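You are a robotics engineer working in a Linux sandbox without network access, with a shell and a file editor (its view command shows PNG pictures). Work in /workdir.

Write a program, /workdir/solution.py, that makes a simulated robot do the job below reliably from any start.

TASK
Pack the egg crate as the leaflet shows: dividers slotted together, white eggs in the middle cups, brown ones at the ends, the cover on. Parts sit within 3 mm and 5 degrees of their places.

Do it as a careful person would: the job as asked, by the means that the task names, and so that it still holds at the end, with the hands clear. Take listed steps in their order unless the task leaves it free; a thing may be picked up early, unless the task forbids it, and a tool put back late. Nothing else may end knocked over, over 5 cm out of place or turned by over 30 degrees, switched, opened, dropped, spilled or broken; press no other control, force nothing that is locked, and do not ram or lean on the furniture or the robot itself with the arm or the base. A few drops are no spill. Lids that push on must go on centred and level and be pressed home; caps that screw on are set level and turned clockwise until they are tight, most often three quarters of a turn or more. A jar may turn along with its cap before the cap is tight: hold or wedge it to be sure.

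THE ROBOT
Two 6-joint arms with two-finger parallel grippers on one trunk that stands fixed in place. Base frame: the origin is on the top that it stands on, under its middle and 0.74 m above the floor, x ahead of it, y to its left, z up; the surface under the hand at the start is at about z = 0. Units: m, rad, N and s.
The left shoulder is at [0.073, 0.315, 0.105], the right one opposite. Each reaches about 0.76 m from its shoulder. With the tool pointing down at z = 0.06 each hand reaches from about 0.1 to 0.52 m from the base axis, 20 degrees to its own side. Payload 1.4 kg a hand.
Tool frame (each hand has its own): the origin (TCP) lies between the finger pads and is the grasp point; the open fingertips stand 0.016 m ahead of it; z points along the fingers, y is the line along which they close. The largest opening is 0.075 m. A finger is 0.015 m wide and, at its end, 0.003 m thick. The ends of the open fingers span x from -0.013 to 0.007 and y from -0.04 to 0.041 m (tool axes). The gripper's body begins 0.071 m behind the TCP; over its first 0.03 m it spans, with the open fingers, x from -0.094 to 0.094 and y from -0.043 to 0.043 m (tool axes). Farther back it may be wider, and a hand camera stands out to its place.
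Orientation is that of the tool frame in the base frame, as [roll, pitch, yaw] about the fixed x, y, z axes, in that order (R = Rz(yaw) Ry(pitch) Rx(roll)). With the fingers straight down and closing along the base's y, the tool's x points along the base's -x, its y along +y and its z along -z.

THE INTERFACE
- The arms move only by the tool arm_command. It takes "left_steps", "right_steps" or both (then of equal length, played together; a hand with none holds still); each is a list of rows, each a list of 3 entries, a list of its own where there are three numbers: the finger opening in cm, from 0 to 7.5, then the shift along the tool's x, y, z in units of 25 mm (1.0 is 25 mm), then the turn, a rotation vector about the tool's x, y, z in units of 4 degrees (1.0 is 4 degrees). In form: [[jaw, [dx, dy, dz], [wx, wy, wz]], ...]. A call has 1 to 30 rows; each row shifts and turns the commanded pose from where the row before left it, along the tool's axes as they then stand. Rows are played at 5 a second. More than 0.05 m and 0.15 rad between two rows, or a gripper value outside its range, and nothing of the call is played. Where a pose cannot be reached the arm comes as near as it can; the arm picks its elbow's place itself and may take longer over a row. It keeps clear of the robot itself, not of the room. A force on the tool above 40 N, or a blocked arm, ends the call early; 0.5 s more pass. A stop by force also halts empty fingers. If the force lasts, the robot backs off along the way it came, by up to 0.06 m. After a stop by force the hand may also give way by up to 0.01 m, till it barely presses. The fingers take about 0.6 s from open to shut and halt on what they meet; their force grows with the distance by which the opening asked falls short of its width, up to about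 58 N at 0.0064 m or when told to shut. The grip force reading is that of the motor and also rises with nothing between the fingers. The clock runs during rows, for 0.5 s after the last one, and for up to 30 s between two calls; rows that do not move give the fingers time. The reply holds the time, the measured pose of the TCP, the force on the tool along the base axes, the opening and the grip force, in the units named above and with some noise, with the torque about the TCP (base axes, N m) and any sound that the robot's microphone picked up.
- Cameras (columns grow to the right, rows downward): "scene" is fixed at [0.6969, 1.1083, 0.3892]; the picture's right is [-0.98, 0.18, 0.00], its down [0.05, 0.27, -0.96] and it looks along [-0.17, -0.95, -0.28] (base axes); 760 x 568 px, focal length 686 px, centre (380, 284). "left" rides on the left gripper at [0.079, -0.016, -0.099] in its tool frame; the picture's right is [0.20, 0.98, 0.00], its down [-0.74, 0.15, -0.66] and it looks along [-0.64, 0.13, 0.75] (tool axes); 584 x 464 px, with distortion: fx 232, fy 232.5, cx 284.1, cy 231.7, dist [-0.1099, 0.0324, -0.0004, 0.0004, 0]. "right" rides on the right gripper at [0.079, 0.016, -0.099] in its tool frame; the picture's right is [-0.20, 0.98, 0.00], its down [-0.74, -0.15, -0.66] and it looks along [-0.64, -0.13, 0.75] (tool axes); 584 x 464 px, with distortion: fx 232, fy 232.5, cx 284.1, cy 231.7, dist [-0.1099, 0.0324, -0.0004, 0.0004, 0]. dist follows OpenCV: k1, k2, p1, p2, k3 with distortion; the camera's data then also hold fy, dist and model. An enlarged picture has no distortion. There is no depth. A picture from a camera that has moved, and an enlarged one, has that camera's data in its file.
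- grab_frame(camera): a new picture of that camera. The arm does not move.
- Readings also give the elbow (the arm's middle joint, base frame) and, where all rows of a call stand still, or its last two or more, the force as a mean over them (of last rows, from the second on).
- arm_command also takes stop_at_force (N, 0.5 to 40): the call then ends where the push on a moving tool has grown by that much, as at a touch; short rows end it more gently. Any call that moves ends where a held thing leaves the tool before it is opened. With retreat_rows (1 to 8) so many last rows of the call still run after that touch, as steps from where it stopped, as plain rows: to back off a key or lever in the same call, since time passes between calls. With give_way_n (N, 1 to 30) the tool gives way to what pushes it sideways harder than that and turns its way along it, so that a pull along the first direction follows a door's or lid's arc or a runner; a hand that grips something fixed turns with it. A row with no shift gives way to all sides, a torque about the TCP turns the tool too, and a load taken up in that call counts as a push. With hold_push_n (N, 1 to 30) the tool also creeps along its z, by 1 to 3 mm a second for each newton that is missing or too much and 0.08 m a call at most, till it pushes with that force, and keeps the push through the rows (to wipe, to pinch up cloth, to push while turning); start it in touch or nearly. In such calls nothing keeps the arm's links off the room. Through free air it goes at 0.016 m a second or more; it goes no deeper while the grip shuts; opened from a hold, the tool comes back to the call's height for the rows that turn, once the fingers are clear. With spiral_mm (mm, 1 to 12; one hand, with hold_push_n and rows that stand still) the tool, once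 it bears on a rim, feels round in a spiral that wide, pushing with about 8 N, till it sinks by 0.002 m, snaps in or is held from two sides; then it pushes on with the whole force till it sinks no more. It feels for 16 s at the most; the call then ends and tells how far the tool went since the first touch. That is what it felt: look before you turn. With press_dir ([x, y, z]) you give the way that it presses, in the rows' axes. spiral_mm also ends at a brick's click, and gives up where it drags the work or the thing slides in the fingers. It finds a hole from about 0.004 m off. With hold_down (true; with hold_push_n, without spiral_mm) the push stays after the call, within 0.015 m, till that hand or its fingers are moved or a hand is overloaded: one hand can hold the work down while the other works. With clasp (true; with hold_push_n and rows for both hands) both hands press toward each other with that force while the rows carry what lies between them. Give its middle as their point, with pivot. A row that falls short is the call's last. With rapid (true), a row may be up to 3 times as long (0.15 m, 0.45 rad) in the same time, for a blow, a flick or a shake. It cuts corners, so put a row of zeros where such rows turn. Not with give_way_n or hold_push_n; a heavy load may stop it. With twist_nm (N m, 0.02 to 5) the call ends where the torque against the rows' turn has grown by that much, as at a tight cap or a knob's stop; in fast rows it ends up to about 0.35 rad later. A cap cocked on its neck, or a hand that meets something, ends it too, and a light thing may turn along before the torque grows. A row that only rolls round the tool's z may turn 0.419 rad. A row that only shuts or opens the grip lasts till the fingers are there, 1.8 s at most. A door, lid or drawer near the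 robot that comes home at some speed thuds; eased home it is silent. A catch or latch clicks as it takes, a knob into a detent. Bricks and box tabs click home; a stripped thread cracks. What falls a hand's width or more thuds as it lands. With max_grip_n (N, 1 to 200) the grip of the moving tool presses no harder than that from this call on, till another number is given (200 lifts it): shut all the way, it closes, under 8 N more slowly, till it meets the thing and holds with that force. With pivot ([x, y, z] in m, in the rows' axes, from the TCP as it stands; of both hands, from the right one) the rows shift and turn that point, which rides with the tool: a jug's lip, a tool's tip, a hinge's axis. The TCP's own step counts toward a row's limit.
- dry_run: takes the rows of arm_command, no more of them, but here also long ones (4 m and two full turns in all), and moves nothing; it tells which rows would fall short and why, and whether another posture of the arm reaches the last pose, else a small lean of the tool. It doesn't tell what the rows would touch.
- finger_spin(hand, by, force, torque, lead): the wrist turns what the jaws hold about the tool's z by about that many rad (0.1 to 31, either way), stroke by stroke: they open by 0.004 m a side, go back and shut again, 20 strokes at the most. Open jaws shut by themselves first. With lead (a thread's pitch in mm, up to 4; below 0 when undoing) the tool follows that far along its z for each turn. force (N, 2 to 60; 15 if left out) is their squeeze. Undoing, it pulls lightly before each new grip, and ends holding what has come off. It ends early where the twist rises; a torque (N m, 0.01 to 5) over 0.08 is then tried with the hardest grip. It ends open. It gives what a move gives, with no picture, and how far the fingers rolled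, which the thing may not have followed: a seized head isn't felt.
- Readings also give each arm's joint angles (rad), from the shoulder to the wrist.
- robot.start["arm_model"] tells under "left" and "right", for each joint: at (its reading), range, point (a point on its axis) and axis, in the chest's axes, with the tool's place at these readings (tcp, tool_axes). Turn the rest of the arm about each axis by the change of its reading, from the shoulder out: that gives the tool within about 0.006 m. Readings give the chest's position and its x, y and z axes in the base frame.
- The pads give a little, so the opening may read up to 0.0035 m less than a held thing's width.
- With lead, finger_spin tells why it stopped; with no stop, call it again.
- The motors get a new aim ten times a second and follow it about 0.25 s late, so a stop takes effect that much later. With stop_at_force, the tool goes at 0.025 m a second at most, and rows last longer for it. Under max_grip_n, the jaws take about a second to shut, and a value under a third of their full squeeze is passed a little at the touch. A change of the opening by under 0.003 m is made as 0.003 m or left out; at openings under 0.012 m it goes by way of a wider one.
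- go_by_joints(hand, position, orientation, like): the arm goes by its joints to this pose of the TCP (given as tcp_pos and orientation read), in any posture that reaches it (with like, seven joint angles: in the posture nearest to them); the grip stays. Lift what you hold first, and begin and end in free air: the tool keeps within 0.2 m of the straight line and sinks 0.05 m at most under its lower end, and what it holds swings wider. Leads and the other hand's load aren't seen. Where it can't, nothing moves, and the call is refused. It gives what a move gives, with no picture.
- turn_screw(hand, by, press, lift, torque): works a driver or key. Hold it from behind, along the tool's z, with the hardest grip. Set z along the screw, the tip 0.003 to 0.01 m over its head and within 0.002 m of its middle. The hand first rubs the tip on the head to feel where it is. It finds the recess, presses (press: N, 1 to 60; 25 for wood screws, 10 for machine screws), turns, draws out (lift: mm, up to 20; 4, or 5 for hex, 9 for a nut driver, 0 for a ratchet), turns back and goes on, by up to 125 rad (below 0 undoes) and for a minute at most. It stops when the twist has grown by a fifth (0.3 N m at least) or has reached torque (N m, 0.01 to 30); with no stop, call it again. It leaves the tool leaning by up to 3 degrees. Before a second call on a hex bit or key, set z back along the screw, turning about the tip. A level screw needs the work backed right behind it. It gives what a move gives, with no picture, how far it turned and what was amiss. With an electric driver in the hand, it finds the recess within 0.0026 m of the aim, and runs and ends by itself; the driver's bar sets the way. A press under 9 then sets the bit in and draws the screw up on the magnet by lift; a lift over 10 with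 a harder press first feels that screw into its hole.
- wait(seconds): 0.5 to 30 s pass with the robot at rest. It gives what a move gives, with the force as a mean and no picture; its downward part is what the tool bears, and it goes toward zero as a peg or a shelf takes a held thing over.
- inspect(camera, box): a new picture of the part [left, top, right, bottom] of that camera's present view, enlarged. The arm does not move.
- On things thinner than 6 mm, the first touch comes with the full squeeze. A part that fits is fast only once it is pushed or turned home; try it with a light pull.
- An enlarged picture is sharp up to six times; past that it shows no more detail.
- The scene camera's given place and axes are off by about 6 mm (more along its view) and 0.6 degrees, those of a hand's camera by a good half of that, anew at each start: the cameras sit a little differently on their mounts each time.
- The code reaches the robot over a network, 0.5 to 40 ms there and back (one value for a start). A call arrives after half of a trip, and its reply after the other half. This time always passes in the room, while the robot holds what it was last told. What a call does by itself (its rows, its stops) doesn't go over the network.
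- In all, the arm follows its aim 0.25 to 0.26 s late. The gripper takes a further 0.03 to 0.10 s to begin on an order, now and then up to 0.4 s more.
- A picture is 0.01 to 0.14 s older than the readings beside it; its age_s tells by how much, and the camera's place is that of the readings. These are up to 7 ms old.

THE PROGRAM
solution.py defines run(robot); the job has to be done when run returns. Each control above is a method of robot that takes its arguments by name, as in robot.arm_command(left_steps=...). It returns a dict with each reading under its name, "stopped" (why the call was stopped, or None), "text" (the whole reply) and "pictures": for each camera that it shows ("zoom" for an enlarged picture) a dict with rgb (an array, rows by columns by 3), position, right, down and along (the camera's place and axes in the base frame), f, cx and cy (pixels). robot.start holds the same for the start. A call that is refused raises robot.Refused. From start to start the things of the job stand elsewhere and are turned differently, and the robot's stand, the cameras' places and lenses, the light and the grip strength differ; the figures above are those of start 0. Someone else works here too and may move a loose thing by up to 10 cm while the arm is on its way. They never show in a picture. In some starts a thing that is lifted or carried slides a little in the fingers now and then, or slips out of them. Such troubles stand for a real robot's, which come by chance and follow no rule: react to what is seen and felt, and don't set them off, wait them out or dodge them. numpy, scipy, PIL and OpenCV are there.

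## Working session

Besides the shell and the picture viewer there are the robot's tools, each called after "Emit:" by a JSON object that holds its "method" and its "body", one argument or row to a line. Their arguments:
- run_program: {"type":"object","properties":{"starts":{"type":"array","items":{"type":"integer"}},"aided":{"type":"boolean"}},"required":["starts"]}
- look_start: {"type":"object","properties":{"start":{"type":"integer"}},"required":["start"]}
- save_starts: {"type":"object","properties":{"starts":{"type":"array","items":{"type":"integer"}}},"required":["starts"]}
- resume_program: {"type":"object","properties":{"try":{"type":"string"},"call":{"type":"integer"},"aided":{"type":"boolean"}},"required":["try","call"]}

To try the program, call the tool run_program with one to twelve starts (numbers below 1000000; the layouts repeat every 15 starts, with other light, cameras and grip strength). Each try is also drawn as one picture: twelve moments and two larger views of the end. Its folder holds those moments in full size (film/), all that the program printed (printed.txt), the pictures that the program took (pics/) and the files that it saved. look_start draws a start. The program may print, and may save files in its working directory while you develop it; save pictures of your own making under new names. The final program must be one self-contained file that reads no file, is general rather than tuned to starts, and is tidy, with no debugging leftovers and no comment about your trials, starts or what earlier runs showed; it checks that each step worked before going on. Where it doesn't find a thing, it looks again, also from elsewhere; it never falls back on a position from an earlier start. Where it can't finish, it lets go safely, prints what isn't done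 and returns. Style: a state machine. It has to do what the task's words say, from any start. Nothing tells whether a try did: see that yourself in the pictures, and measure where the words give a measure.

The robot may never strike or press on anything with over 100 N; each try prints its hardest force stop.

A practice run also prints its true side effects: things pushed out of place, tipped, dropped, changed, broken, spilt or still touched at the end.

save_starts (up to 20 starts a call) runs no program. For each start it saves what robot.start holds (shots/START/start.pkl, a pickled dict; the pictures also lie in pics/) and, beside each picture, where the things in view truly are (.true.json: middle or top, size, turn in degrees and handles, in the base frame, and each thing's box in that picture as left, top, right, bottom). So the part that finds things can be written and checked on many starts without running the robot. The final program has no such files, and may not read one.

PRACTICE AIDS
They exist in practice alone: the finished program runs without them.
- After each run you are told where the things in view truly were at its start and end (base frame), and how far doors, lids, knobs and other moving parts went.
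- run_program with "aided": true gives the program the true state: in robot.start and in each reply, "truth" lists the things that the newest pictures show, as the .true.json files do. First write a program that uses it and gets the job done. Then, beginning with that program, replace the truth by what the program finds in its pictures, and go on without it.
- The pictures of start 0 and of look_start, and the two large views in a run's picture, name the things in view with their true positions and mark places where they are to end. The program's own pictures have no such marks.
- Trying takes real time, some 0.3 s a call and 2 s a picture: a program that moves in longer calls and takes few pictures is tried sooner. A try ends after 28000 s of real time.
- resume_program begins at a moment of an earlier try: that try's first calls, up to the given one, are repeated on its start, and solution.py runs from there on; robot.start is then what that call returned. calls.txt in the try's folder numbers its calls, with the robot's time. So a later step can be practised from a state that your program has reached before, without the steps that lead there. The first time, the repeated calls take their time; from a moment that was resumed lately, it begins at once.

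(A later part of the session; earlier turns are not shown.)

```bash
cd /workdir; ls; wc -l src/*.py dev/*.py; cat src/01_geom.py src/02_shape.py
```

```text
__pycache__
dev
pics
runs
shots
solution.py
src
start0
v
    89 src/01_geom.py
   199 src/02_shape.py
   222 src/03_view.py
    79 src/04_parts.py
   104 src/05_robot.py
   114 src/06_map.py
   206 src/07_arm.py
    82 src/08_world.py
    45 dev/cal3.py
    15 dev/cal4.py
    23 dev/cal5.py
    42 dev/cal6.py
    28 dev/cal7.py
    28 dev/cal_crate.py
    37 dev/cal_rest.py
    38 dev/cal_rest2.py
    33 dev/col.py
    26 dev/errmodel.py
    30 dev/exp1.py
    22 dev/exp2.py
    14 dev/exp3.py
    59 dev/exp4.py
    17 dev/exp5.py
    76 dev/exp6.py
   113 dev/exp7.py
    89 dev/exp8.py
    92 dev/hooks.py
    51 dev/kin0.py
    69 dev/lib.py
    15 dev/mont.py
    16 dev/plot.py
    10 dev/t1.py
     7 dev/t2.py
    15 dev/t3.py
    17 dev/t4.py
    12 dev/t5.py
    32 dev/t6.py
    23 dev/util.py
     8 dev/vm.py
  2197 total
import copy
import functools
import itertools
import math

import cv2
import numpy as np
from scipy.linalg import block_diag
from scipy.spatial import ConvexHull
from scipy.spatial.transform import Rotation

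MM = 0.001
DEG = math.pi / 180
X, Y, Z = np.eye(3)


# ---------------------------------------------------------------- poses

def pose(R=None, p=None):
    T = np.eye(4)
    if R is not None:
        T[:3, :3] = R
    if p is not None:
        T[:3, 3] = p
    return T


def turn(vector):
    return Rotation.from_rotvec(np.asarray(vector, float)).as_matrix()


def turn_vector(R):
    return Rotation.from_matrix(R).as_rotvec()


def inv(T):
    return pose(T[:3, :3].T, -T[:3, :3].T @ T[:3, 3])


def apply(T, points):
    return np.asarray(points) @ T[:3, :3].T + T[:3, 3]


def flat(x, y, yaw, z=0.0):
    """An upright pose."""
    return pose(turn(Z * yaw), [x, y, z])


def yaw_of(T):
    return math.atan2(T[1, 0], T[0, 0])


def shifted(T, d):
    return pose(T[:3, :3], T[:3, 3] + d)


def unit(v):
    v = np.asarray(v, float)
    return v / np.maximum(np.linalg.norm(v, axis=-1, keepdims=True), 1e-12)


def angle(a, b):
    return math.acos(float(np.clip(unit(a) @ unit(b), -1, 1)))


def swing(a, b):
    """The shortest turn that takes direction a to direction b."""
    axis = np.cross(a, b)
    return turn(unit(axis if np.linalg.norm(axis) > 1e-9 else np.cross(a, [0.6, 0.8, 0.1])) * angle(a, b))


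def gap(A, B):
    """Shift and turn, along the base axes, that take pose A to pose B."""
    return np.r_[B[:3, 3] - A[:3, 3], turn_vector(B[:3, :3] @ A[:3, :3].T)]


def nudged(T, d):
    return pose(turn(d[3:]) @ T[:3, :3], T[:3, 3] + d[:3])


def between(A, B, share):
    return nudged(A, gap(A, B) * share)


def down(yaw, tilt=0.0, lean=0.0):
    """Tool axes: fingers down, the camera behind the heading `yaw`; `tilt` swings the fingers toward
    the heading and `lean` to its left."""
    return turn(Z * yaw) @ turn(-Y * tilt) @ turn(X * lean) @ np.diag([-1.0, 1.0, -1.0])


# ---------------------------------------------------------------- solid models

TABLE, WOOD, FLOOR, GREY, TEAK, HANDLE, BROWN, WHITE, PAPER, HAND = range(10)
# Colour of each surface: log lightness, log red/green, log green/blue.
COLOURS = np.array([[4.65, -0.18, -0.16], [5.00, 0.20, 0.45], [4.50, 0.30, 0.75], [5.05, 0.05, 0.10],
                    [4.35, 0.42, 0.60], [4.50, 0.62, 0.50], [4.75, 0.38, 0.48], [5.25, 0.04, 0.08],
                    [5.20, 0.05, 0.08], [3.90, 0.03, 0.00]])


class Shape:
    """A rigid thing made of convex pieces and rings, with sample points along its edges."""

    def __init__(self):
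        self.pieces, self.rings, self.corners = [], [], np.zeros((0, 3))
        self.points, self.tangents = np.zeros((0, 3)), np.zeros((0, 3))

    def _add_edge(self, points, tangents):
        self.points = np.vstack([self.points, points])
        self.tangents = np.vstack([self.tangents, np.broadcast_to(tangents, points.shape)])

    def hull(self, corners, surface, spacing=5 * MM, few=2):
        corners = np.asarray(corners, float)
        planes = []
        for plane in ConvexHull(corners).equations:
            if not any(np.allclose(plane, other, atol=1e-6) for other in planes):
                planes.append(plane)
        planes = np.array(planes)
        self.pieces.append((planes, surface))
        self.corners = np.vstack([self.corners, corners])
        on = np.abs(corners @ planes[:, :3].T + planes[:, 3]) < 1e-7
        for i, j in itertools.combinations(range(len(corners)), 2):
            length = np.linalg.norm(corners[j] - corners[i])
            if spacing and (on[i] & on[j]).sum() >= 2 and length > 2.5 * MM:
                count = round(length / spacing)
                share = (np.arange(count)[:, None] + 0.5) / count if count > 2 else np.linspace([0.3], [0.7], few)
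                self._add_edge(corners[i] + share * (corners[j] - corners[i]), (corners[j] - corners[i]) / length)
        return self

    def box(self, xs, ys, zs, surface, spacing=5 * MM):
        return self.hull(list(itertools.product(xs, ys, zs)), surface, spacing)

    def ring(self, x, y, inner, outer, bottom, top):
        self.rings.append((x, y, inner, outer, bottom, top))
        self.corners = np.vstack([self.corners, [x, y, top]])
        a = np.linspace(0, 2 * math.pi, 24, endpoint=False)
        for radius in (inner, outer):
            self._add_edge(np.c_[x + radius * np.cos(a), y + radius * np.sin(a), np.full(24, top)],
                           np.c_[-np.sin(a), np.cos(a), 0 * a])
        return self

    def edges(self, eye):
        return self.points, self.tangents

    def distance(self, points):
        """A lower bound of each point's distance."""
        gaps = [(points @ planes[:, :3].T + planes[:, 3]).max(1) for planes, _ in self.pieces]
        gaps += [np.maximum(np.linalg.norm(points[:, :2] - (x, y), axis=1) - outer, points[:, 2] - top)
                 for x, y, _, outer, _, top in self.rings]
        return np.min(gaps, axis=0)

    def cast(self, eye, rays):
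        """Distance, normal and surface of the first hit of each ray."""
        dist, normal, surface = np.full(len(rays), np.inf), np.zeros_like(rays), np.zeros(len(rays), int)

        def take(hit, t, n, kind):
            hit = hit & (t > 0) & (t < dist)
            dist[hit], normal[hit], surface[hit] = t[hit], np.broadcast_to(n, rays.shape)[hit], kind

        for planes, kind in self.pieces:
            rate = rays @ planes[:, :3].T
            rate[np.abs(rate) < 1e-12] = 1e-12
            t = -(planes[:, :3] @ eye + planes[:, 3]) / rate
            entry = np.where(rate < 0, t, -np.inf)
            first = entry.max(1)
            take(first < np.where(rate > 0, t, np.inf).min(1), first, planes[entry.argmax(1), :3], kind)
        for x, y, inner, outer, bottom, top in self.rings:
            o, d = eye[:2] - (x, y), rays[:, :2]
            t = (top - eye[2]) / np.minimum(rays[:, 2], -1e-9)
            radius = np.linalg.norm(o + t[:, None] * d, axis=1)
            take((radius > inner) & (radius < outer), t, Z, GREY)
            a, b = (d * d).sum(1) + 1e-12, d @ o
            for r, sign in ((outer, 1), (inner, -1)):
                root = b * b - a * (o @ o - r * r)
                t = (-b - sign * np.sqrt(np.maximum(root, 0))) / a
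                z = eye[2] + t * rays[:, 2]
                take((root > 0) & (z > bottom) & (z < top), t, np.c_[sign * (o + t[:, None] * d) / r, 0 * t], GREY)
        return dist, normal, surface


class EggShape:
    """An egg about its middle, with its long axis along z."""

    def __init__(self, surface, radius=21.3 * MM, half=28.6 * MM, taper=0.135):
        self.surface, self.taper, self.axes = surface, taper, np.array([radius, radius, half])
        t = np.linspace(0, math.pi, 181)
        self.r = radius * np.sin(t) * (1 + taper * np.cos(t))
        self.z = half * np.cos(t)
        self.slope = np.arctan2(-np.gradient(self.z), np.gradient(self.r))
        self.points = self.support(unit(np.random.default_rng(0).normal(size=(200, 3))))
        self.corners = np.array(list(itertools.product((-1.02, 1.02), repeat=3))) * self.axes

    def support(self, normals):
        """The points of the shell that have these normals."""
        slope = np.arccos(np.clip(normals[:, 2], -1, 1))
        r, z = np.interp(slope, self.slope, self.r), np.interp(slope, self.slope, self.z)
        return np.c_[unit(normals[:, :2]) * r[:, None], z]

    def edges(self, eye):
        toward = unit(eye)
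        a = np.linspace(0, 2 * math.pi, 64, endpoint=False)[:, None]
        first = unit(np.cross(toward, [0.6, 0.8, 0.01]))
        out = np.cos(a) * first + np.sin(a) * np.cross(toward, first)
        normals = out
        for _ in range(3):
            sine = (self.support(normals) * normals).sum(1, keepdims=True) / np.linalg.norm(eye)
            normals = out * np.sqrt(np.maximum(1 - sine ** 2, 0)) + toward * sine
        points = self.support(normals)
        return points, unit(np.cross(normals, points - eye))

    def distance(self, points):
        radius = np.linalg.norm(points[:, :2], axis=1)
        slope = self.slope[::6]
        reach = self.r[::6] * np.sin(slope) + self.z[::6] * np.cos(slope)
        return (radius[:, None] * np.sin(slope) + points[:, 2:] * np.cos(slope) - reach).max(1)

    def cast(self, eye, rays):
        """Meets each ray with the ellipsoid that is as wide as the egg at that height."""
        t = -rays @ eye
        for _ in range(3):
            swell = 1 + self.taper * np.clip((eye[2] + t * rays[:, 2]) / self.axes[2], -1, 1)
            axes = self.axes * np.c_[swell, swell, np.ones(len(rays))] - 0.2 * MM
            o, d = eye / axes, rays / axes
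            a, b = (d * d).sum(1), (d * o).sum(1)
            root = b * b - a * ((o * o).sum(1) - 1)
            t = (-b - np.sqrt(np.maximum(root, 0))) / a
        normal = unit((o + t[:, None] * d) / axes)
        return np.where((root > 0) & (t > 0), t, np.inf), normal, np.full(len(rays), self.surface)


class Group:
    """Several bodies taken as one shape."""

    def __init__(self, bodies):
        self.bodies = bodies
        self.corners = np.vstack([apply(body.T, body.shape.corners) for body in bodies])

    def edges(self, eye):
        parts = [(body.T, *body.shape.edges(apply(inv(body.T), eye))) for body in self.bodies]
        return (np.vstack([apply(T, points) for T, points, _ in parts]),
                np.vstack([tangents @ T[:3, :3].T for T, _, tangents in parts]))

    def cast(self, eye, rays):
        return cast_all(self.bodies, eye, rays)[:3]


class Body:
    """A shape at a pose."""

    def __init__(self, shape, T):
        self.shape, self.T = shape, T
        self.low, self.high = shape.corners.min(0), shape.corners.max(0)

    @property
    def at(self):
        return self.T[:3, 3]

    def near_rays(self, eye, rays):
        """Indices of the rays that pass through the body's bounding box."""
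        o, d = apply(inv(self.T), eye), rays @ self.T[:3, :3] + 1e-12
        a, b = (self.low - o) / d, (self.high - o) / d
        return np.flatnonzero(np.maximum(a, b).min(1) > np.maximum(np.minimum(a, b).max(1), 0))

    def cast(self, eye, rays):
        dist, normal, surface = self.shape.cast(apply(inv(self.T), eye), rays @ self.T[:3, :3])
        return dist, normal @ self.T[:3, :3].T, surface

    def distance(self, points, cap):
        """Each point's distance, counted up to `cap`."""
        local = apply(inv(self.T), points)
        near = ((local > self.low - cap) & (local < self.high + cap)).all(-1)
        result = np.full(near.shape, cap)
        if near.any():
            result[near] = np.minimum(self.shape.distance(local[near]), cap)
        return result


def cast_all(bodies, eye, rays):
    """First hits among the bodies: distance, normal, surface and the body's index (-1: the table)."""
    dist, normal = np.full(len(rays), np.inf), np.tile(Z, (len(rays), 1))
    surface, index = np.full(len(rays), TABLE), np.full(len(rays), -1)
    for k, body in enumerate(bodies):
        near = body.near_rays(eye, rays)
        if len(near):
            d, n, s = body.cast(eye, rays[near])
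            first = d < dist[near]
            hit = near[first]
            dist[hit], normal[hit], surface[hit], index[hit] = d[first], n[first], s[first], k
    return dist, normal, surface, index
```

```bash
cd /workdir; cat src/03_view.py src/04_parts.py src/05_robot.py
```

```text
# ---------------------------------------------------------------- pictures and edge fitting

CHANNEL_WEIGHT = np.array([0.6, 1.5, 1.0])
DRAWS = np.random.default_rng(0).normal(size=(1500, 6))


class View:
    """A picture with its camera."""

    def __init__(self, picture):
        self.rgb = np.asarray(picture["rgb"])
        self.height, self.width = self.rgb.shape[:2]
        axes = np.column_stack([picture["right"], picture["down"], picture["along"]])
        self.T = pose(Rotation.from_matrix(axes).as_matrix(), picture["position"])
        self.focal = np.array([picture["f"], picture.get("fy", picture["f"])])
        self.centre = np.array([picture["cx"], picture["cy"]]) - 0.5
        self.dist = np.array(picture.get("dist", np.zeros(5)), float)
        log = np.log(self.rgb.astype(np.float32) + 16)
        self.colour = np.dstack([log.mean(2), log[..., 0] - log[..., 1], log[..., 1] - log[..., 2]])
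        self.blurred = {}
        self.camera = None

    @property
    def eye(self):
        return self.T[:3, 3]

    def smooth(self, sigma):
        if sigma not in self.blurred:
            self.blurred[sigma] = cv2.GaussianBlur(self.colour, (0, 0), sigma)
        return self.blurred[sigma]

    def _distort(self, xy):
        k1, k2, p1, p2, k3 = self.dist
        x, y = xy[..., 0], xy[..., 1]
        rr = np.minimum(x * x + y * y, 4.0)
        gain = 1 + rr * (k1 + rr * (k2 + rr * k3))
        return np.stack([x * gain + 2 * p1 * x * y + p2 * (rr + 2 * x * x),
                         y * gain + 2 * p2 * x * y + p1 * (rr + 2 * y * y)], -1)

    def project(self, points):
        local = (np.asarray(points) - self.eye) @ self.T[:3, :3]
        xy = local[..., :2] / np.maximum(local[..., 2:], 1e-4)
        return (self._distort(xy) if self.dist.any() else xy) * self.focal + self.centre

    def rays(self, pixels):
        seen = (np.asarray(pixels, float) - self.centre) / self.focal
        xy = seen.copy()
        for _ in range(8 if self.dist.any() else 0):
            xy += seen - self._distort(xy)
        return unit(np.concatenate([xy, np.ones_like(xy[..., :1])], -1)) @ self.T[:3, :3].T

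    def on_level(self, pixels, z):
        rays = self.rays(pixels)
        return self.eye + rays * (z - self.eye[2]) / np.minimum(rays[..., 2:], -1e-3)

    def inside(self, pixels, margin=3):
        u, v = pixels[..., 0], pixels[..., 1]
        return (u >= margin) & (v >= margin) & (u <= self.width - 1 - margin) & (v <= self.height - 1 - margin)

    def scale(self, point):
        """Pixels per metre at this point."""
        return self.focal[0] / max(np.linalg.norm(point - self.eye), 0.02)


def sample(image, pixels):
    pixels = pixels.astype(np.float32)
    return cv2.remap(image, pixels[..., 0], pixels[..., 1], cv2.INTER_LINEAR, borderMode=cv2.BORDER_REPLICATE)


class Edges:
    """The edge points of a body that a view should show, with the colour step expected across each."""

    def __init__(self, view, body, others=(), side=1.3, least=0.12):
        points, tangents = body.shape.edges(apply(inv(body.T), view.eye))
        world = apply(body.T, points)
        pixels = view.project(world)
        along = view.project(world + 1e-4 * tangents @ body.T[:3, :3].T) - pixels
        keep = np.flatnonzero(view.inside(pixels) & (np.linalg.norm(along, axis=1) > 2e-5 * view.scale(body.at)))
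        bodies = [body, *others]
        reach = np.linalg.norm(world[keep] - view.eye, axis=1)
        dist, _, surface, _ = cast_all(bodies, view.eye, unit(world[keep] - view.eye))
        hidden = dist < reach - np.where((surface == BROWN) | (surface == WHITE), 6 * MM, 0.3 * MM)
        keep, reach = keep[~hidden], reach[~hidden]
        across = unit(along[keep]) @ np.array([[0, 1.0], [-1.0, 0]])
        if not len(keep):
            self.index = keep
            return
        side = max(side, 0.4 * MM * view.scale(body.at))
        sides = [cast_all(bodies, view.eye, view.rays(pixels[keep] + sign * side * across)) for sign in (-1, 1)]
        colours, clear = [], np.ones(len(keep), bool)
        for dist, normal, surface, index in sides:
            colour = COLOURS[surface]
            colour[:, 0] += 0.45 * (np.maximum(normal[:, 2], 0) - 1) * (surface < BROWN)
            colour[:, 0] -= 0.25 * (dist > reach + 5 * MM) * (surface != HAND)
            colours.append(colour)
            clear &= (index == 0) | (dist > reach - 1.5 * MM)
        step = (colours[1] - colours[0]) * CHANNEL_WEIGHT
        clear &= (np.linalg.norm(step, axis=1) > least) & ((sides[0][3] == 0) | (sides[1][3] == 0))
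        self.view, self.index = view, keep[clear]
        self.points, self.tangents = points[self.index], tangents[self.index]
        self.across, self.step = across[clear], step[clear]
        beyond = [(dist > reach + 3 * MM) | (index != 0) for dist, _, _, index in sides]
        self.outward = (beyond[1] * 1.0 - beyond[0])[clear]

    def __len__(self):
        return len(self.index)

    def search(self, T, reach, blur):
        """Looks across each edge for its colour step: the pixels found and how well they agree."""
        pixels = self.view.project(apply(T, self.points))
        stride = max(0.5, blur / 2)
        offsets = np.arange(-math.ceil(reach / stride) - 2, math.ceil(reach / stride) + 3) * stride
        line = pixels[:, None] + offsets[None, :, None] * self.across[:, None]
        along = self.across[:, None, ::-1] * (1, -1)
        image = self.view.smooth(blur)
        profile = sum(sample(image, line + k * blur * along) for k in (-1.5, 0, 1.5)) / 3 * CHANNEL_WEIGHT
        slope = (profile[:, 2:] - profile[:, :-2]) * (1.3 * math.hypot(blur, 0.7) / stride)
        size = np.linalg.norm(self.step, axis=1)[:, None]
        response = np.einsum("nsc,nc->ns", slope, self.step) / size
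        alike = response / (np.linalg.norm(slope, axis=2) + 1e-6)
        middle, offsets = response[:, 1:-1], offsets[2:-2]
        peak = (middle >= response[:, :-2]) & (middle > response[:, 2:]) & self.view.inside(line[:, 2:-2], 2)
        merit = peak * np.clip((middle - 0.03) / (0.4 * size), 0, 1) * np.clip((alike[:, 1:-1] - 0.3) / 0.4, 0, 1)
        strength = np.clip(middle / size, 0, 1)
        best = (merit * (1 + strength) * np.exp(-0.5 * (offsets / (0.7 * reach)) ** 2)).argmax(1)
        rows = np.arange(len(best))
        left, top, right = (response[rows, best + k] for k in range(3))
        fine = np.clip(0.5 * (left - right) / np.minimum(left - 2 * top + right, -1e-9), -0.5, 0.5)
        return pixels + (offsets[best] + fine * stride)[:, None] * self.across, merit[rows, best]

    def linearised(self, T, found):
        """Distances to the pixels found, and their derivatives by the body's shift and turn."""
        world = apply(T, self.points)
        pixels = self.view.project(world)
        by_shift = np.column_stack([((self.view.project(world + 1e-5 * axis) - pixels) * self.across).sum(1) / 1e-5
                                    for axis in (X, Y, Z)])
        return ((found - pixels) * self.across).sum(1), np.c_[by_shift, np.cross(world - T[:3, 3], by_shift)]


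class Fit:
    """A pose found in a picture. `support` is the share of the expected edge points that are there;
    `info` and `pull` are the curvature and the slope of the edges' misfit at that pose."""

    def __init__(self, T, support=0.0, count=0, info=None, pull=None):
        self.T, self.support, self.count, self.info, self.pull = T, support, count, info, pull


def spread(shift, tilt, axes=np.eye(3)):
    """Covariance of a pose known to within these shifts and turns along the axes given."""
    frame = np.kron(np.eye(2), axes)
    return frame @ np.diag(np.r_[np.broadcast_to(shift, 3), np.broadcast_to(tilt, 3)] ** 2) @ frame.T


def fit_pose(view, body, doubt, others=(), reaches=(5, 3, 2, 1.5), anchor=None):
    """Moves the body until its edges lie on those in the view; `doubt` is its covariance about `anchor`.
    Blur and rounded corners make a thing look a little larger or smaller, so that swell is fitted too."""
    swell, swell_doubt = 0.0, 0.3 + 0.2 * MM * view.scale(body.at)
    T, anchor, prior = body.T, body.T if anchor is None else anchor, np.linalg.inv(doubt)
    for reach in reaches:
        edges = Edges(view, Body(body.shape, T), others, side=max(1.3, reach / 4))
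        if len(edges) < 8:
            return Fit(T)
        found, merit = edges.search(T, reach, max(0.6, reach / 5))
        for width in (0.6, 0.4, 0.3, 0.3, 0.3):
            miss, J = edges.linearised(T, found)
            rest = miss - swell * edges.outward
            weight = merit / (1 + (rest / (width * reach)) ** 2) ** 2 / max(0.6, reach / 3) ** 2
            out = weight * edges.outward
            firm = out @ edges.outward + 3 / swell_doubt ** 2
            info = J.T @ (J * weight[:, None]) - np.outer(out @ J, out @ J) / firm
            pull = J.T @ (weight * miss) - (out @ J) * (out @ miss) / firm
            step = np.linalg.solve(info + prior, pull + prior @ gap(T, anchor))
            T, pull, swell = nudged(T, step), pull - info @ step, out @ (miss - J @ step) / firm
    good = (merit > 0.4) & (np.abs(rest) < 0.7 * reach)
    return Fit(T, float(good.mean()), int(good.sum()), info, pull)


def edge_scores(view, body, moves, others, blur):
    """How well the body's edges agree with the view after each of these shifts and turns."""
    edges = Edges(view, body, others, side=max(1.3, blur))
    if len(edges) < 8:
        return np.zeros(len(moves))
    pick = slice(None, None, len(edges) // 260 + 1)
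    image = view.smooth(blur)
    slopes = [cv2.Sobel(image, cv2.CV_32F, dx, 1 - dx, scale=blur / 3) for dx in (1, 0)]
    arms = edges.points[pick] @ body.T[:3, :3].T
    across, step = edges.across[pick], edges.step[pick]
    pixels = view.project(arms @ turn(moves[:, 3:]).swapaxes(1, 2) + body.at + moves[:, None, :3])
    weights = (step * CHANNEL_WEIGHT / (step ** 2).sum(1, keepdims=True)).astype(np.float32)
    response = sum((sample(slope, pixels) * weights).sum(2) * across[:, k] for k, slope in enumerate(slopes))
    return (np.clip(response / 0.5, -0.3, 1) * view.inside(pixels)).mean(1)


def pixel_doubt(view, body, doubt):
    """How many pixels the body's corners may lie off where they are expected."""
    moves = DRAWS[:24] @ np.linalg.cholesky(doubt).T
    arms = body.shape.corners[::len(body.shape.corners) // 12 + 1] @ body.T[:3, :3].T
    pixels = view.project(arms @ turn(moves[:, 3:]).swapaxes(1, 2) + body.at + moves[:, None, :3])
    return float(np.median(np.linalg.norm(pixels.std(0), axis=1)))


def search_pose(view, body, doubt, others=()):
    """Finds the body anywhere within its doubt: tries poses from coarse to fine, then fits the edges."""
    root, size = np.linalg.cholesky(doubt), pixel_doubt(view, body, doubt)
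    starts, width, blur = np.zeros((1, 6)), 1.6, float(np.clip(size / 3, 1.5, 8))
    while size * width > 2.5:
        count = len(DRAWS) // len(starts) * len(starts)
        draws = np.repeat(starts, count // len(starts), 0) + DRAWS[:count] * width
        scores = edge_scores(view, body, draws @ root.T, others, round(blur, 1)) - 0.001 * (draws ** 2).sum(1)
        width, blur, starts = width * 0.3, max(blur * 0.55, 1.2), []
        for k in np.argsort(-scores)[:150]:
            if len(starts) < 5 and all(np.linalg.norm(draws[k] - other) > 2 * width for other in starts):
                starts.append(draws[k])
        starts = np.array(starts)
    best = None
    for start in starts[:2]:
        fit = fit_pose(view, Body(body.shape, nudged(body.T, root @ start)), 2 * doubt, others, anchor=body.T)
        best = fit if best is None or fit.count > best.count else best
        if best.support > 0.85:
            break
    return best

# ---------------------------------------------------------------- the parts

def mm(*values):
    return np.array(values, float) * MM


CRATE_FEET, FLOOR_Z, WALL_Z = mm(3, 8, 24)
DIVIDER_HEIGHT = 26 * MM
HALF_LENGTH = {"long": 91.5 * MM, "short": 61.5 * MM}
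CRATE_CUPS = [mm(x, y, 38) for x in (-60, 0, 60) for y in (-30, 30)]
BOARD_CUPS = [mm(x, y, 38) for x in (-78, 0, 78) for y in (-39, 39)]
# Divider frames lie in the middle of the lower edge, x along the divider.
RACK_SLOTS = [("long", flat(0, 45 * MM, 0, 6 * MM)), ("short", flat(0, 0, 0, 6 * MM)),
              ("short", flat(0, -45 * MM, 0, 6 * MM))]
CRATE_SLOTS = [("long", flat(0, 0, 0, FLOOR_Z)), ("short", flat(-30 * MM, 0, math.pi / 2, FLOOR_Z)),
               ("short", flat(30 * MM, 0, math.pi / 2, FLOOR_Z))]


def crate_shape():
    shape = Shape().box(mm(-107, 107), mm(-77, 77), mm(0.7, 7.4), WOOD)
    shape.box(mm(-88, 88), mm(-58, 58), mm(1, 8), FLOOR, 0)
    for s in (-1, 1):
        shape.box(mm(-97, 97), s * mm(62.5, 67), mm(7, 24), WOOD)
        shape.box(s * mm(92.5, 97), mm(-67, 67), mm(7, 24), WOOD)
        for span in (mm(-92.5, -32.7), mm(-27.3, 27.3), mm(32.7, 92.5)):
            shape.box(span, s * mm(58, 62.5), mm(7, 24), WOOD)
        for span in (mm(-62.5, -2.7), mm(2.7, 62.5)):
            shape.box(s * mm(88, 92.5), span, mm(7, 24), WOOD)
    for x, y, _ in CRATE_CUPS:
        shape.ring(x, y, *mm(15.5, 21, 8, 21))
    return shape


def divider_shape(kind):
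    shape, end = Shape(), HALF_LENGTH[kind] / MM - 0.15
    teeth = [(-end, -32.6), (-27.4, 27.4), (32.6, end)] if kind == "long" else [(-end, -2.6), (2.6, end)]
    outlines = [[(-end, 0), (end, 0), (end, 12.5), (-end, 12.5)]]
    outlines += [[(a, 12.5), (b, 12.5), (b, 23.4), (b - 2.6, 26), (a + 2.6, 26), (a, 23.4)] for a, b in teeth]
    for outline in outlines:
        shape.hull([mm(x, y, z if kind == "long" else 26 - z) for x, z in outline for y in (-2, 2)], TEAK, 3 * MM, 8)
    return shape


def rack_shape():
    shape = Shape().box(mm(-40, 40), mm(-65, 65), mm(0.5, 5.6), WOOD)
    for y, s, t in itertools.product((-45, 0, 45), (-1, 1), (-1, 1)):
        shape.box(s * mm(12.2, 23.7), mm(y + 3.4 * t, y + 10.9 * t), mm(5.6, 13.8), WOOD)
    return shape


def board_shape():
    shape = Shape().box(mm(-115, 115), mm(-71.5, 71.5), mm(0.5, 5.8), WOOD)
    for x, y, _ in BOARD_CUPS:
        shape.ring(x, y, *mm(15.5, 21, 6, 19))
    return shape


def cover_shape():
    shape = Shape()
    wall = ((0, 0), (0, 66), (6, 66), (6, 2.6), (3, 0))
    for s in (-1, 1):
        shape.hull([mm(x, s * (74.5 - d), z) for x in (-104.5, 104.5) for d, z in wall], WOOD)
        shape.hull([mm(s * (104.5 - d), y, z) for y in (-74.5, 74.5) for d, z in wall], WOOD)
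        shape.box(mm(-104.4, 104.4), s * mm(52.6, 74.4), mm(66, 70.8), WOOD)
    shape.box(mm(-104.4, 104.4), mm(-12.9, 12.9), mm(66, 70.8), WOOD)
    return shape.box(mm(-39.2, 39.2), mm(-7.4, 7.4), mm(70.8, 92.2), HANDLE)


def leaflet_shape():
    side = ((-97, 0), (-97, 4), (52, 266), (58, 264), (97, 0))
    return Shape().hull([mm(x, y, z) for x in (-210, 210) for y, z in side], PAPER, 8 * MM)


LEAFLET = leaflet_shape()
CRATE, RACK, BOARD, COVER = crate_shape(), rack_shape(), board_shape(), cover_shape()
DIVIDER = {kind: divider_shape(kind) for kind in HALF_LENGTH}
EGG = {"brown": EggShape(BROWN), "white": EggShape(WHITE)}



# ---------------------------------------------------------------- the robot's build

SIDES = {"left": 1, "right": -1}
SHOULDER = mm(60, 300, 105)
SHOULDER_OFFSET, UPPER_ARM, FOREARM, WRIST_LINK = mm(20, 264, 252.2, 74)
CRANK = 0.2402
WRIST = mm(-44, 0, -166.3)
# Joints: swing, shoulder, elbow, wrist pitch, wrist bend, roll.
JOINT_LOW = np.array([-2.5, -1.536, 0.15, -1.536, -1.536, -2.059])
JOINT_HIGH = np.array([2.5, 2.059, 2.814, 1.536, 1.536, 2.059])
WIDEST = 75 * MM
TIP = 16 * MM
# Cross-sections of a finger: z, then its span in x and in y from the pad's face.
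FINGER_LEVELS = mm((16, -7.1, 5.3, 0, 2.7), (-11.1, -29.3, 6, 0.6, 7.3), (-50.7, -63.1, 6.7, 3.3, 23.6))


def shoulder(side):
    return SHOULDER * (1, side, 1)


def inverse_kinematics(T, side):
    """Joint angles for tool poses; NaN where they are out of reach."""
    x, z = T[..., :3, 0], T[..., :3, 2]
    wrist = T[..., :3, 3] + T[..., :3, :3] @ WRIST - shoulder(side)
    heading = np.arctan2(wrist[..., 1], wrist[..., 0])
    out = np.stack([np.cos(heading), np.sin(heading), 0 * heading], -1)
    bend = np.arcsin(np.clip((z * np.cross(Z, out)).sum(-1), -1, 1))
    pitch = np.arctan2((z * out).sum(-1), z[..., 2]) % (2 * math.pi)
    r = np.hypot(wrist[..., 0], wrist[..., 1]) - SHOULDER_OFFSET - WRIST_LINK * np.sin(pitch)
    h = wrist[..., 2] - WRIST_LINK * np.cos(pitch)
    cosine = (r * r + h * h - UPPER_ARM ** 2 - FOREARM ** 2) / (2 * UPPER_ARM * FOREARM)
    elbow = np.where(np.abs(cosine) <= 1, np.arccos(np.clip(cosine, -1, 1)), np.nan)
    lift = np.arctan2(r, h) - np.arctan2(FOREARM * np.sin(elbow), UPPER_ARM + FOREARM * np.cos(elbow))
    x0 = out * np.cos(pitch)[..., None] - Z * np.sin(pitch)[..., None]
    roll = np.arctan2((np.cross(x0, x) * z).sum(-1), (x0 * x).sum(-1))
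    return np.stack([heading, lift, elbow, pitch - lift - elbow - CRANK, bend, roll], -1)


def forward_kinematics(q, side):
    """Tool poses for joint angles, and the corners of the arm from the shoulder to the wrist."""
    heading, lift, elbow, pitch, bend, roll = np.moveaxis(np.asarray(q)[..., None], -2, 0)
    pitch = pitch + lift + elbow + CRANK
    out = X * np.cos(heading) + Y * np.sin(heading)
    joints = [shoulder(side) + SHOULDER_OFFSET * out]
    links = ((UPPER_ARM, lift), (FOREARM * math.sin(CRANK), lift + elbow + CRANK - math.pi / 2),
             (FOREARM * math.cos(CRANK), lift + elbow + CRANK), (WRIST_LINK, pitch))
    for length, slope in links:
        joints.append(joints[-1] + length * (out * np.sin(slope) + Z * np.cos(slope)))
    z = (out * np.sin(pitch) + Z * np.cos(pitch)) * np.cos(bend) + np.cross(Z, out) * np.sin(bend)
    x0 = out * np.cos(pitch) - Z * np.sin(pitch)
    x = x0 * np.cos(roll) + np.cross(z, x0) * np.sin(roll)
    T = np.zeros(x.shape[:-1] + (4, 4))
    T[..., :3, :3], T[..., 3, 3] = np.stack([x, np.cross(z, x), z], -1), 1
    T[..., :3, 3] = joints[-1] - T[..., :3, :3] @ WRIST
    return T, np.stack(joints, -2)


def slack(q):
    """How far the joints are from their nearest limit; negative out of reach."""
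    return np.nan_to_num(np.minimum(q - JOINT_LOW, JOINT_HIGH - q).min(-1), nan=-1.0)


@functools.lru_cache(maxsize=64)
def hand_shape(width, side):
    """The gripper at this opening; only the fingers carry edge points."""
    shape, half = Shape(), width / 2
    for s in (-1, 1):
        for levels in zip(FINGER_LEVELS, FINGER_LEVELS[1:]):
            shape.hull([(x, s * (half + y), z) for z, x0, x1, y0, y1 in levels for x in (x0, x1) for y in (y0, y1)],
                       HAND, 2 * MM)
        shape.box(mm(-90, 14), s * np.array([0, half + 28 * MM]), mm(-72, -52), HAND, 0)
    shape.box(mm(-94, 14), mm(-48, 48), mm(-96, -72), HAND, 0)
    shape.box(mm(-78, -10), mm(-36, 36), mm(-136, -96), HAND, 0)
    shape.box(mm(-120, -10), mm(-36, 36), mm(-200, -136), HAND, 0)
    return shape.box(mm(82, 106), mm(-14, 14) - side * 16 * MM, mm(-130, -103), HAND, 0)


@functools.lru_cache(maxsize=64)
def hand_points(width, side):
    """Points over the gripper's surface, closest at the fingertips."""
    points = []
    for z in mm(16, 11, 5, -2, -11, -24, -37, -50.7):
        x0, x1, y0, y1 = (np.interp(-z, -FINGER_LEVELS[:, 0], FINGER_LEVELS[:, k]) for k in range(1, 5))
        points += [(x, s * (width / 2 + y), z) for x in np.linspace(x0, x1, 4) for y in (y0, y1) for s in (-1, 1)]
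    ys = np.linspace(-1, 1, 5)
    points += itertools.product(np.linspace(-90, 14, 5) * MM, ys * (width / 2 + 28 * MM), mm(-54, -72))
    points += itertools.product(np.linspace(-94, 14, 3) * MM, ys[::2] * 48 * MM, mm(-74, -98))
    points += itertools.product(mm(-120, -65, -8), mm(-38, 38), mm(-134, -200))
    points += itertools.product(mm(20, 50, 77, 108), mm(-14, 14) - side * 16 * MM, mm(-130, -96))
    return np.array(points)


def limb(a, b, radius):
    """An eight-sided bar from a to b."""
    ring = [(radius * math.cos(t), radius * math.sin(t)) for t in np.arange(8) * math.pi / 4]
    ends = (-0.6 * radius, np.linalg.norm(b - a) + 0.6 * radius)
    return Body(Shape().hull([(x, y, z) for x, y in ring for z in ends], HAND, 0), pose(swing(Z, b - a), a))


LIMB_RADIUS = 42 * MM
TRUNK = [limb(mm(0, 0, 0), mm(0, 0, 45), 50 * MM), limb(mm(0, 0, 70), mm(-170, 0, 540), 30 * MM)]
TRUNK += [limb(shoulder(side) * (1, 1, 0), shoulder(side), 55 * MM) for side in SIDES.values()]
```

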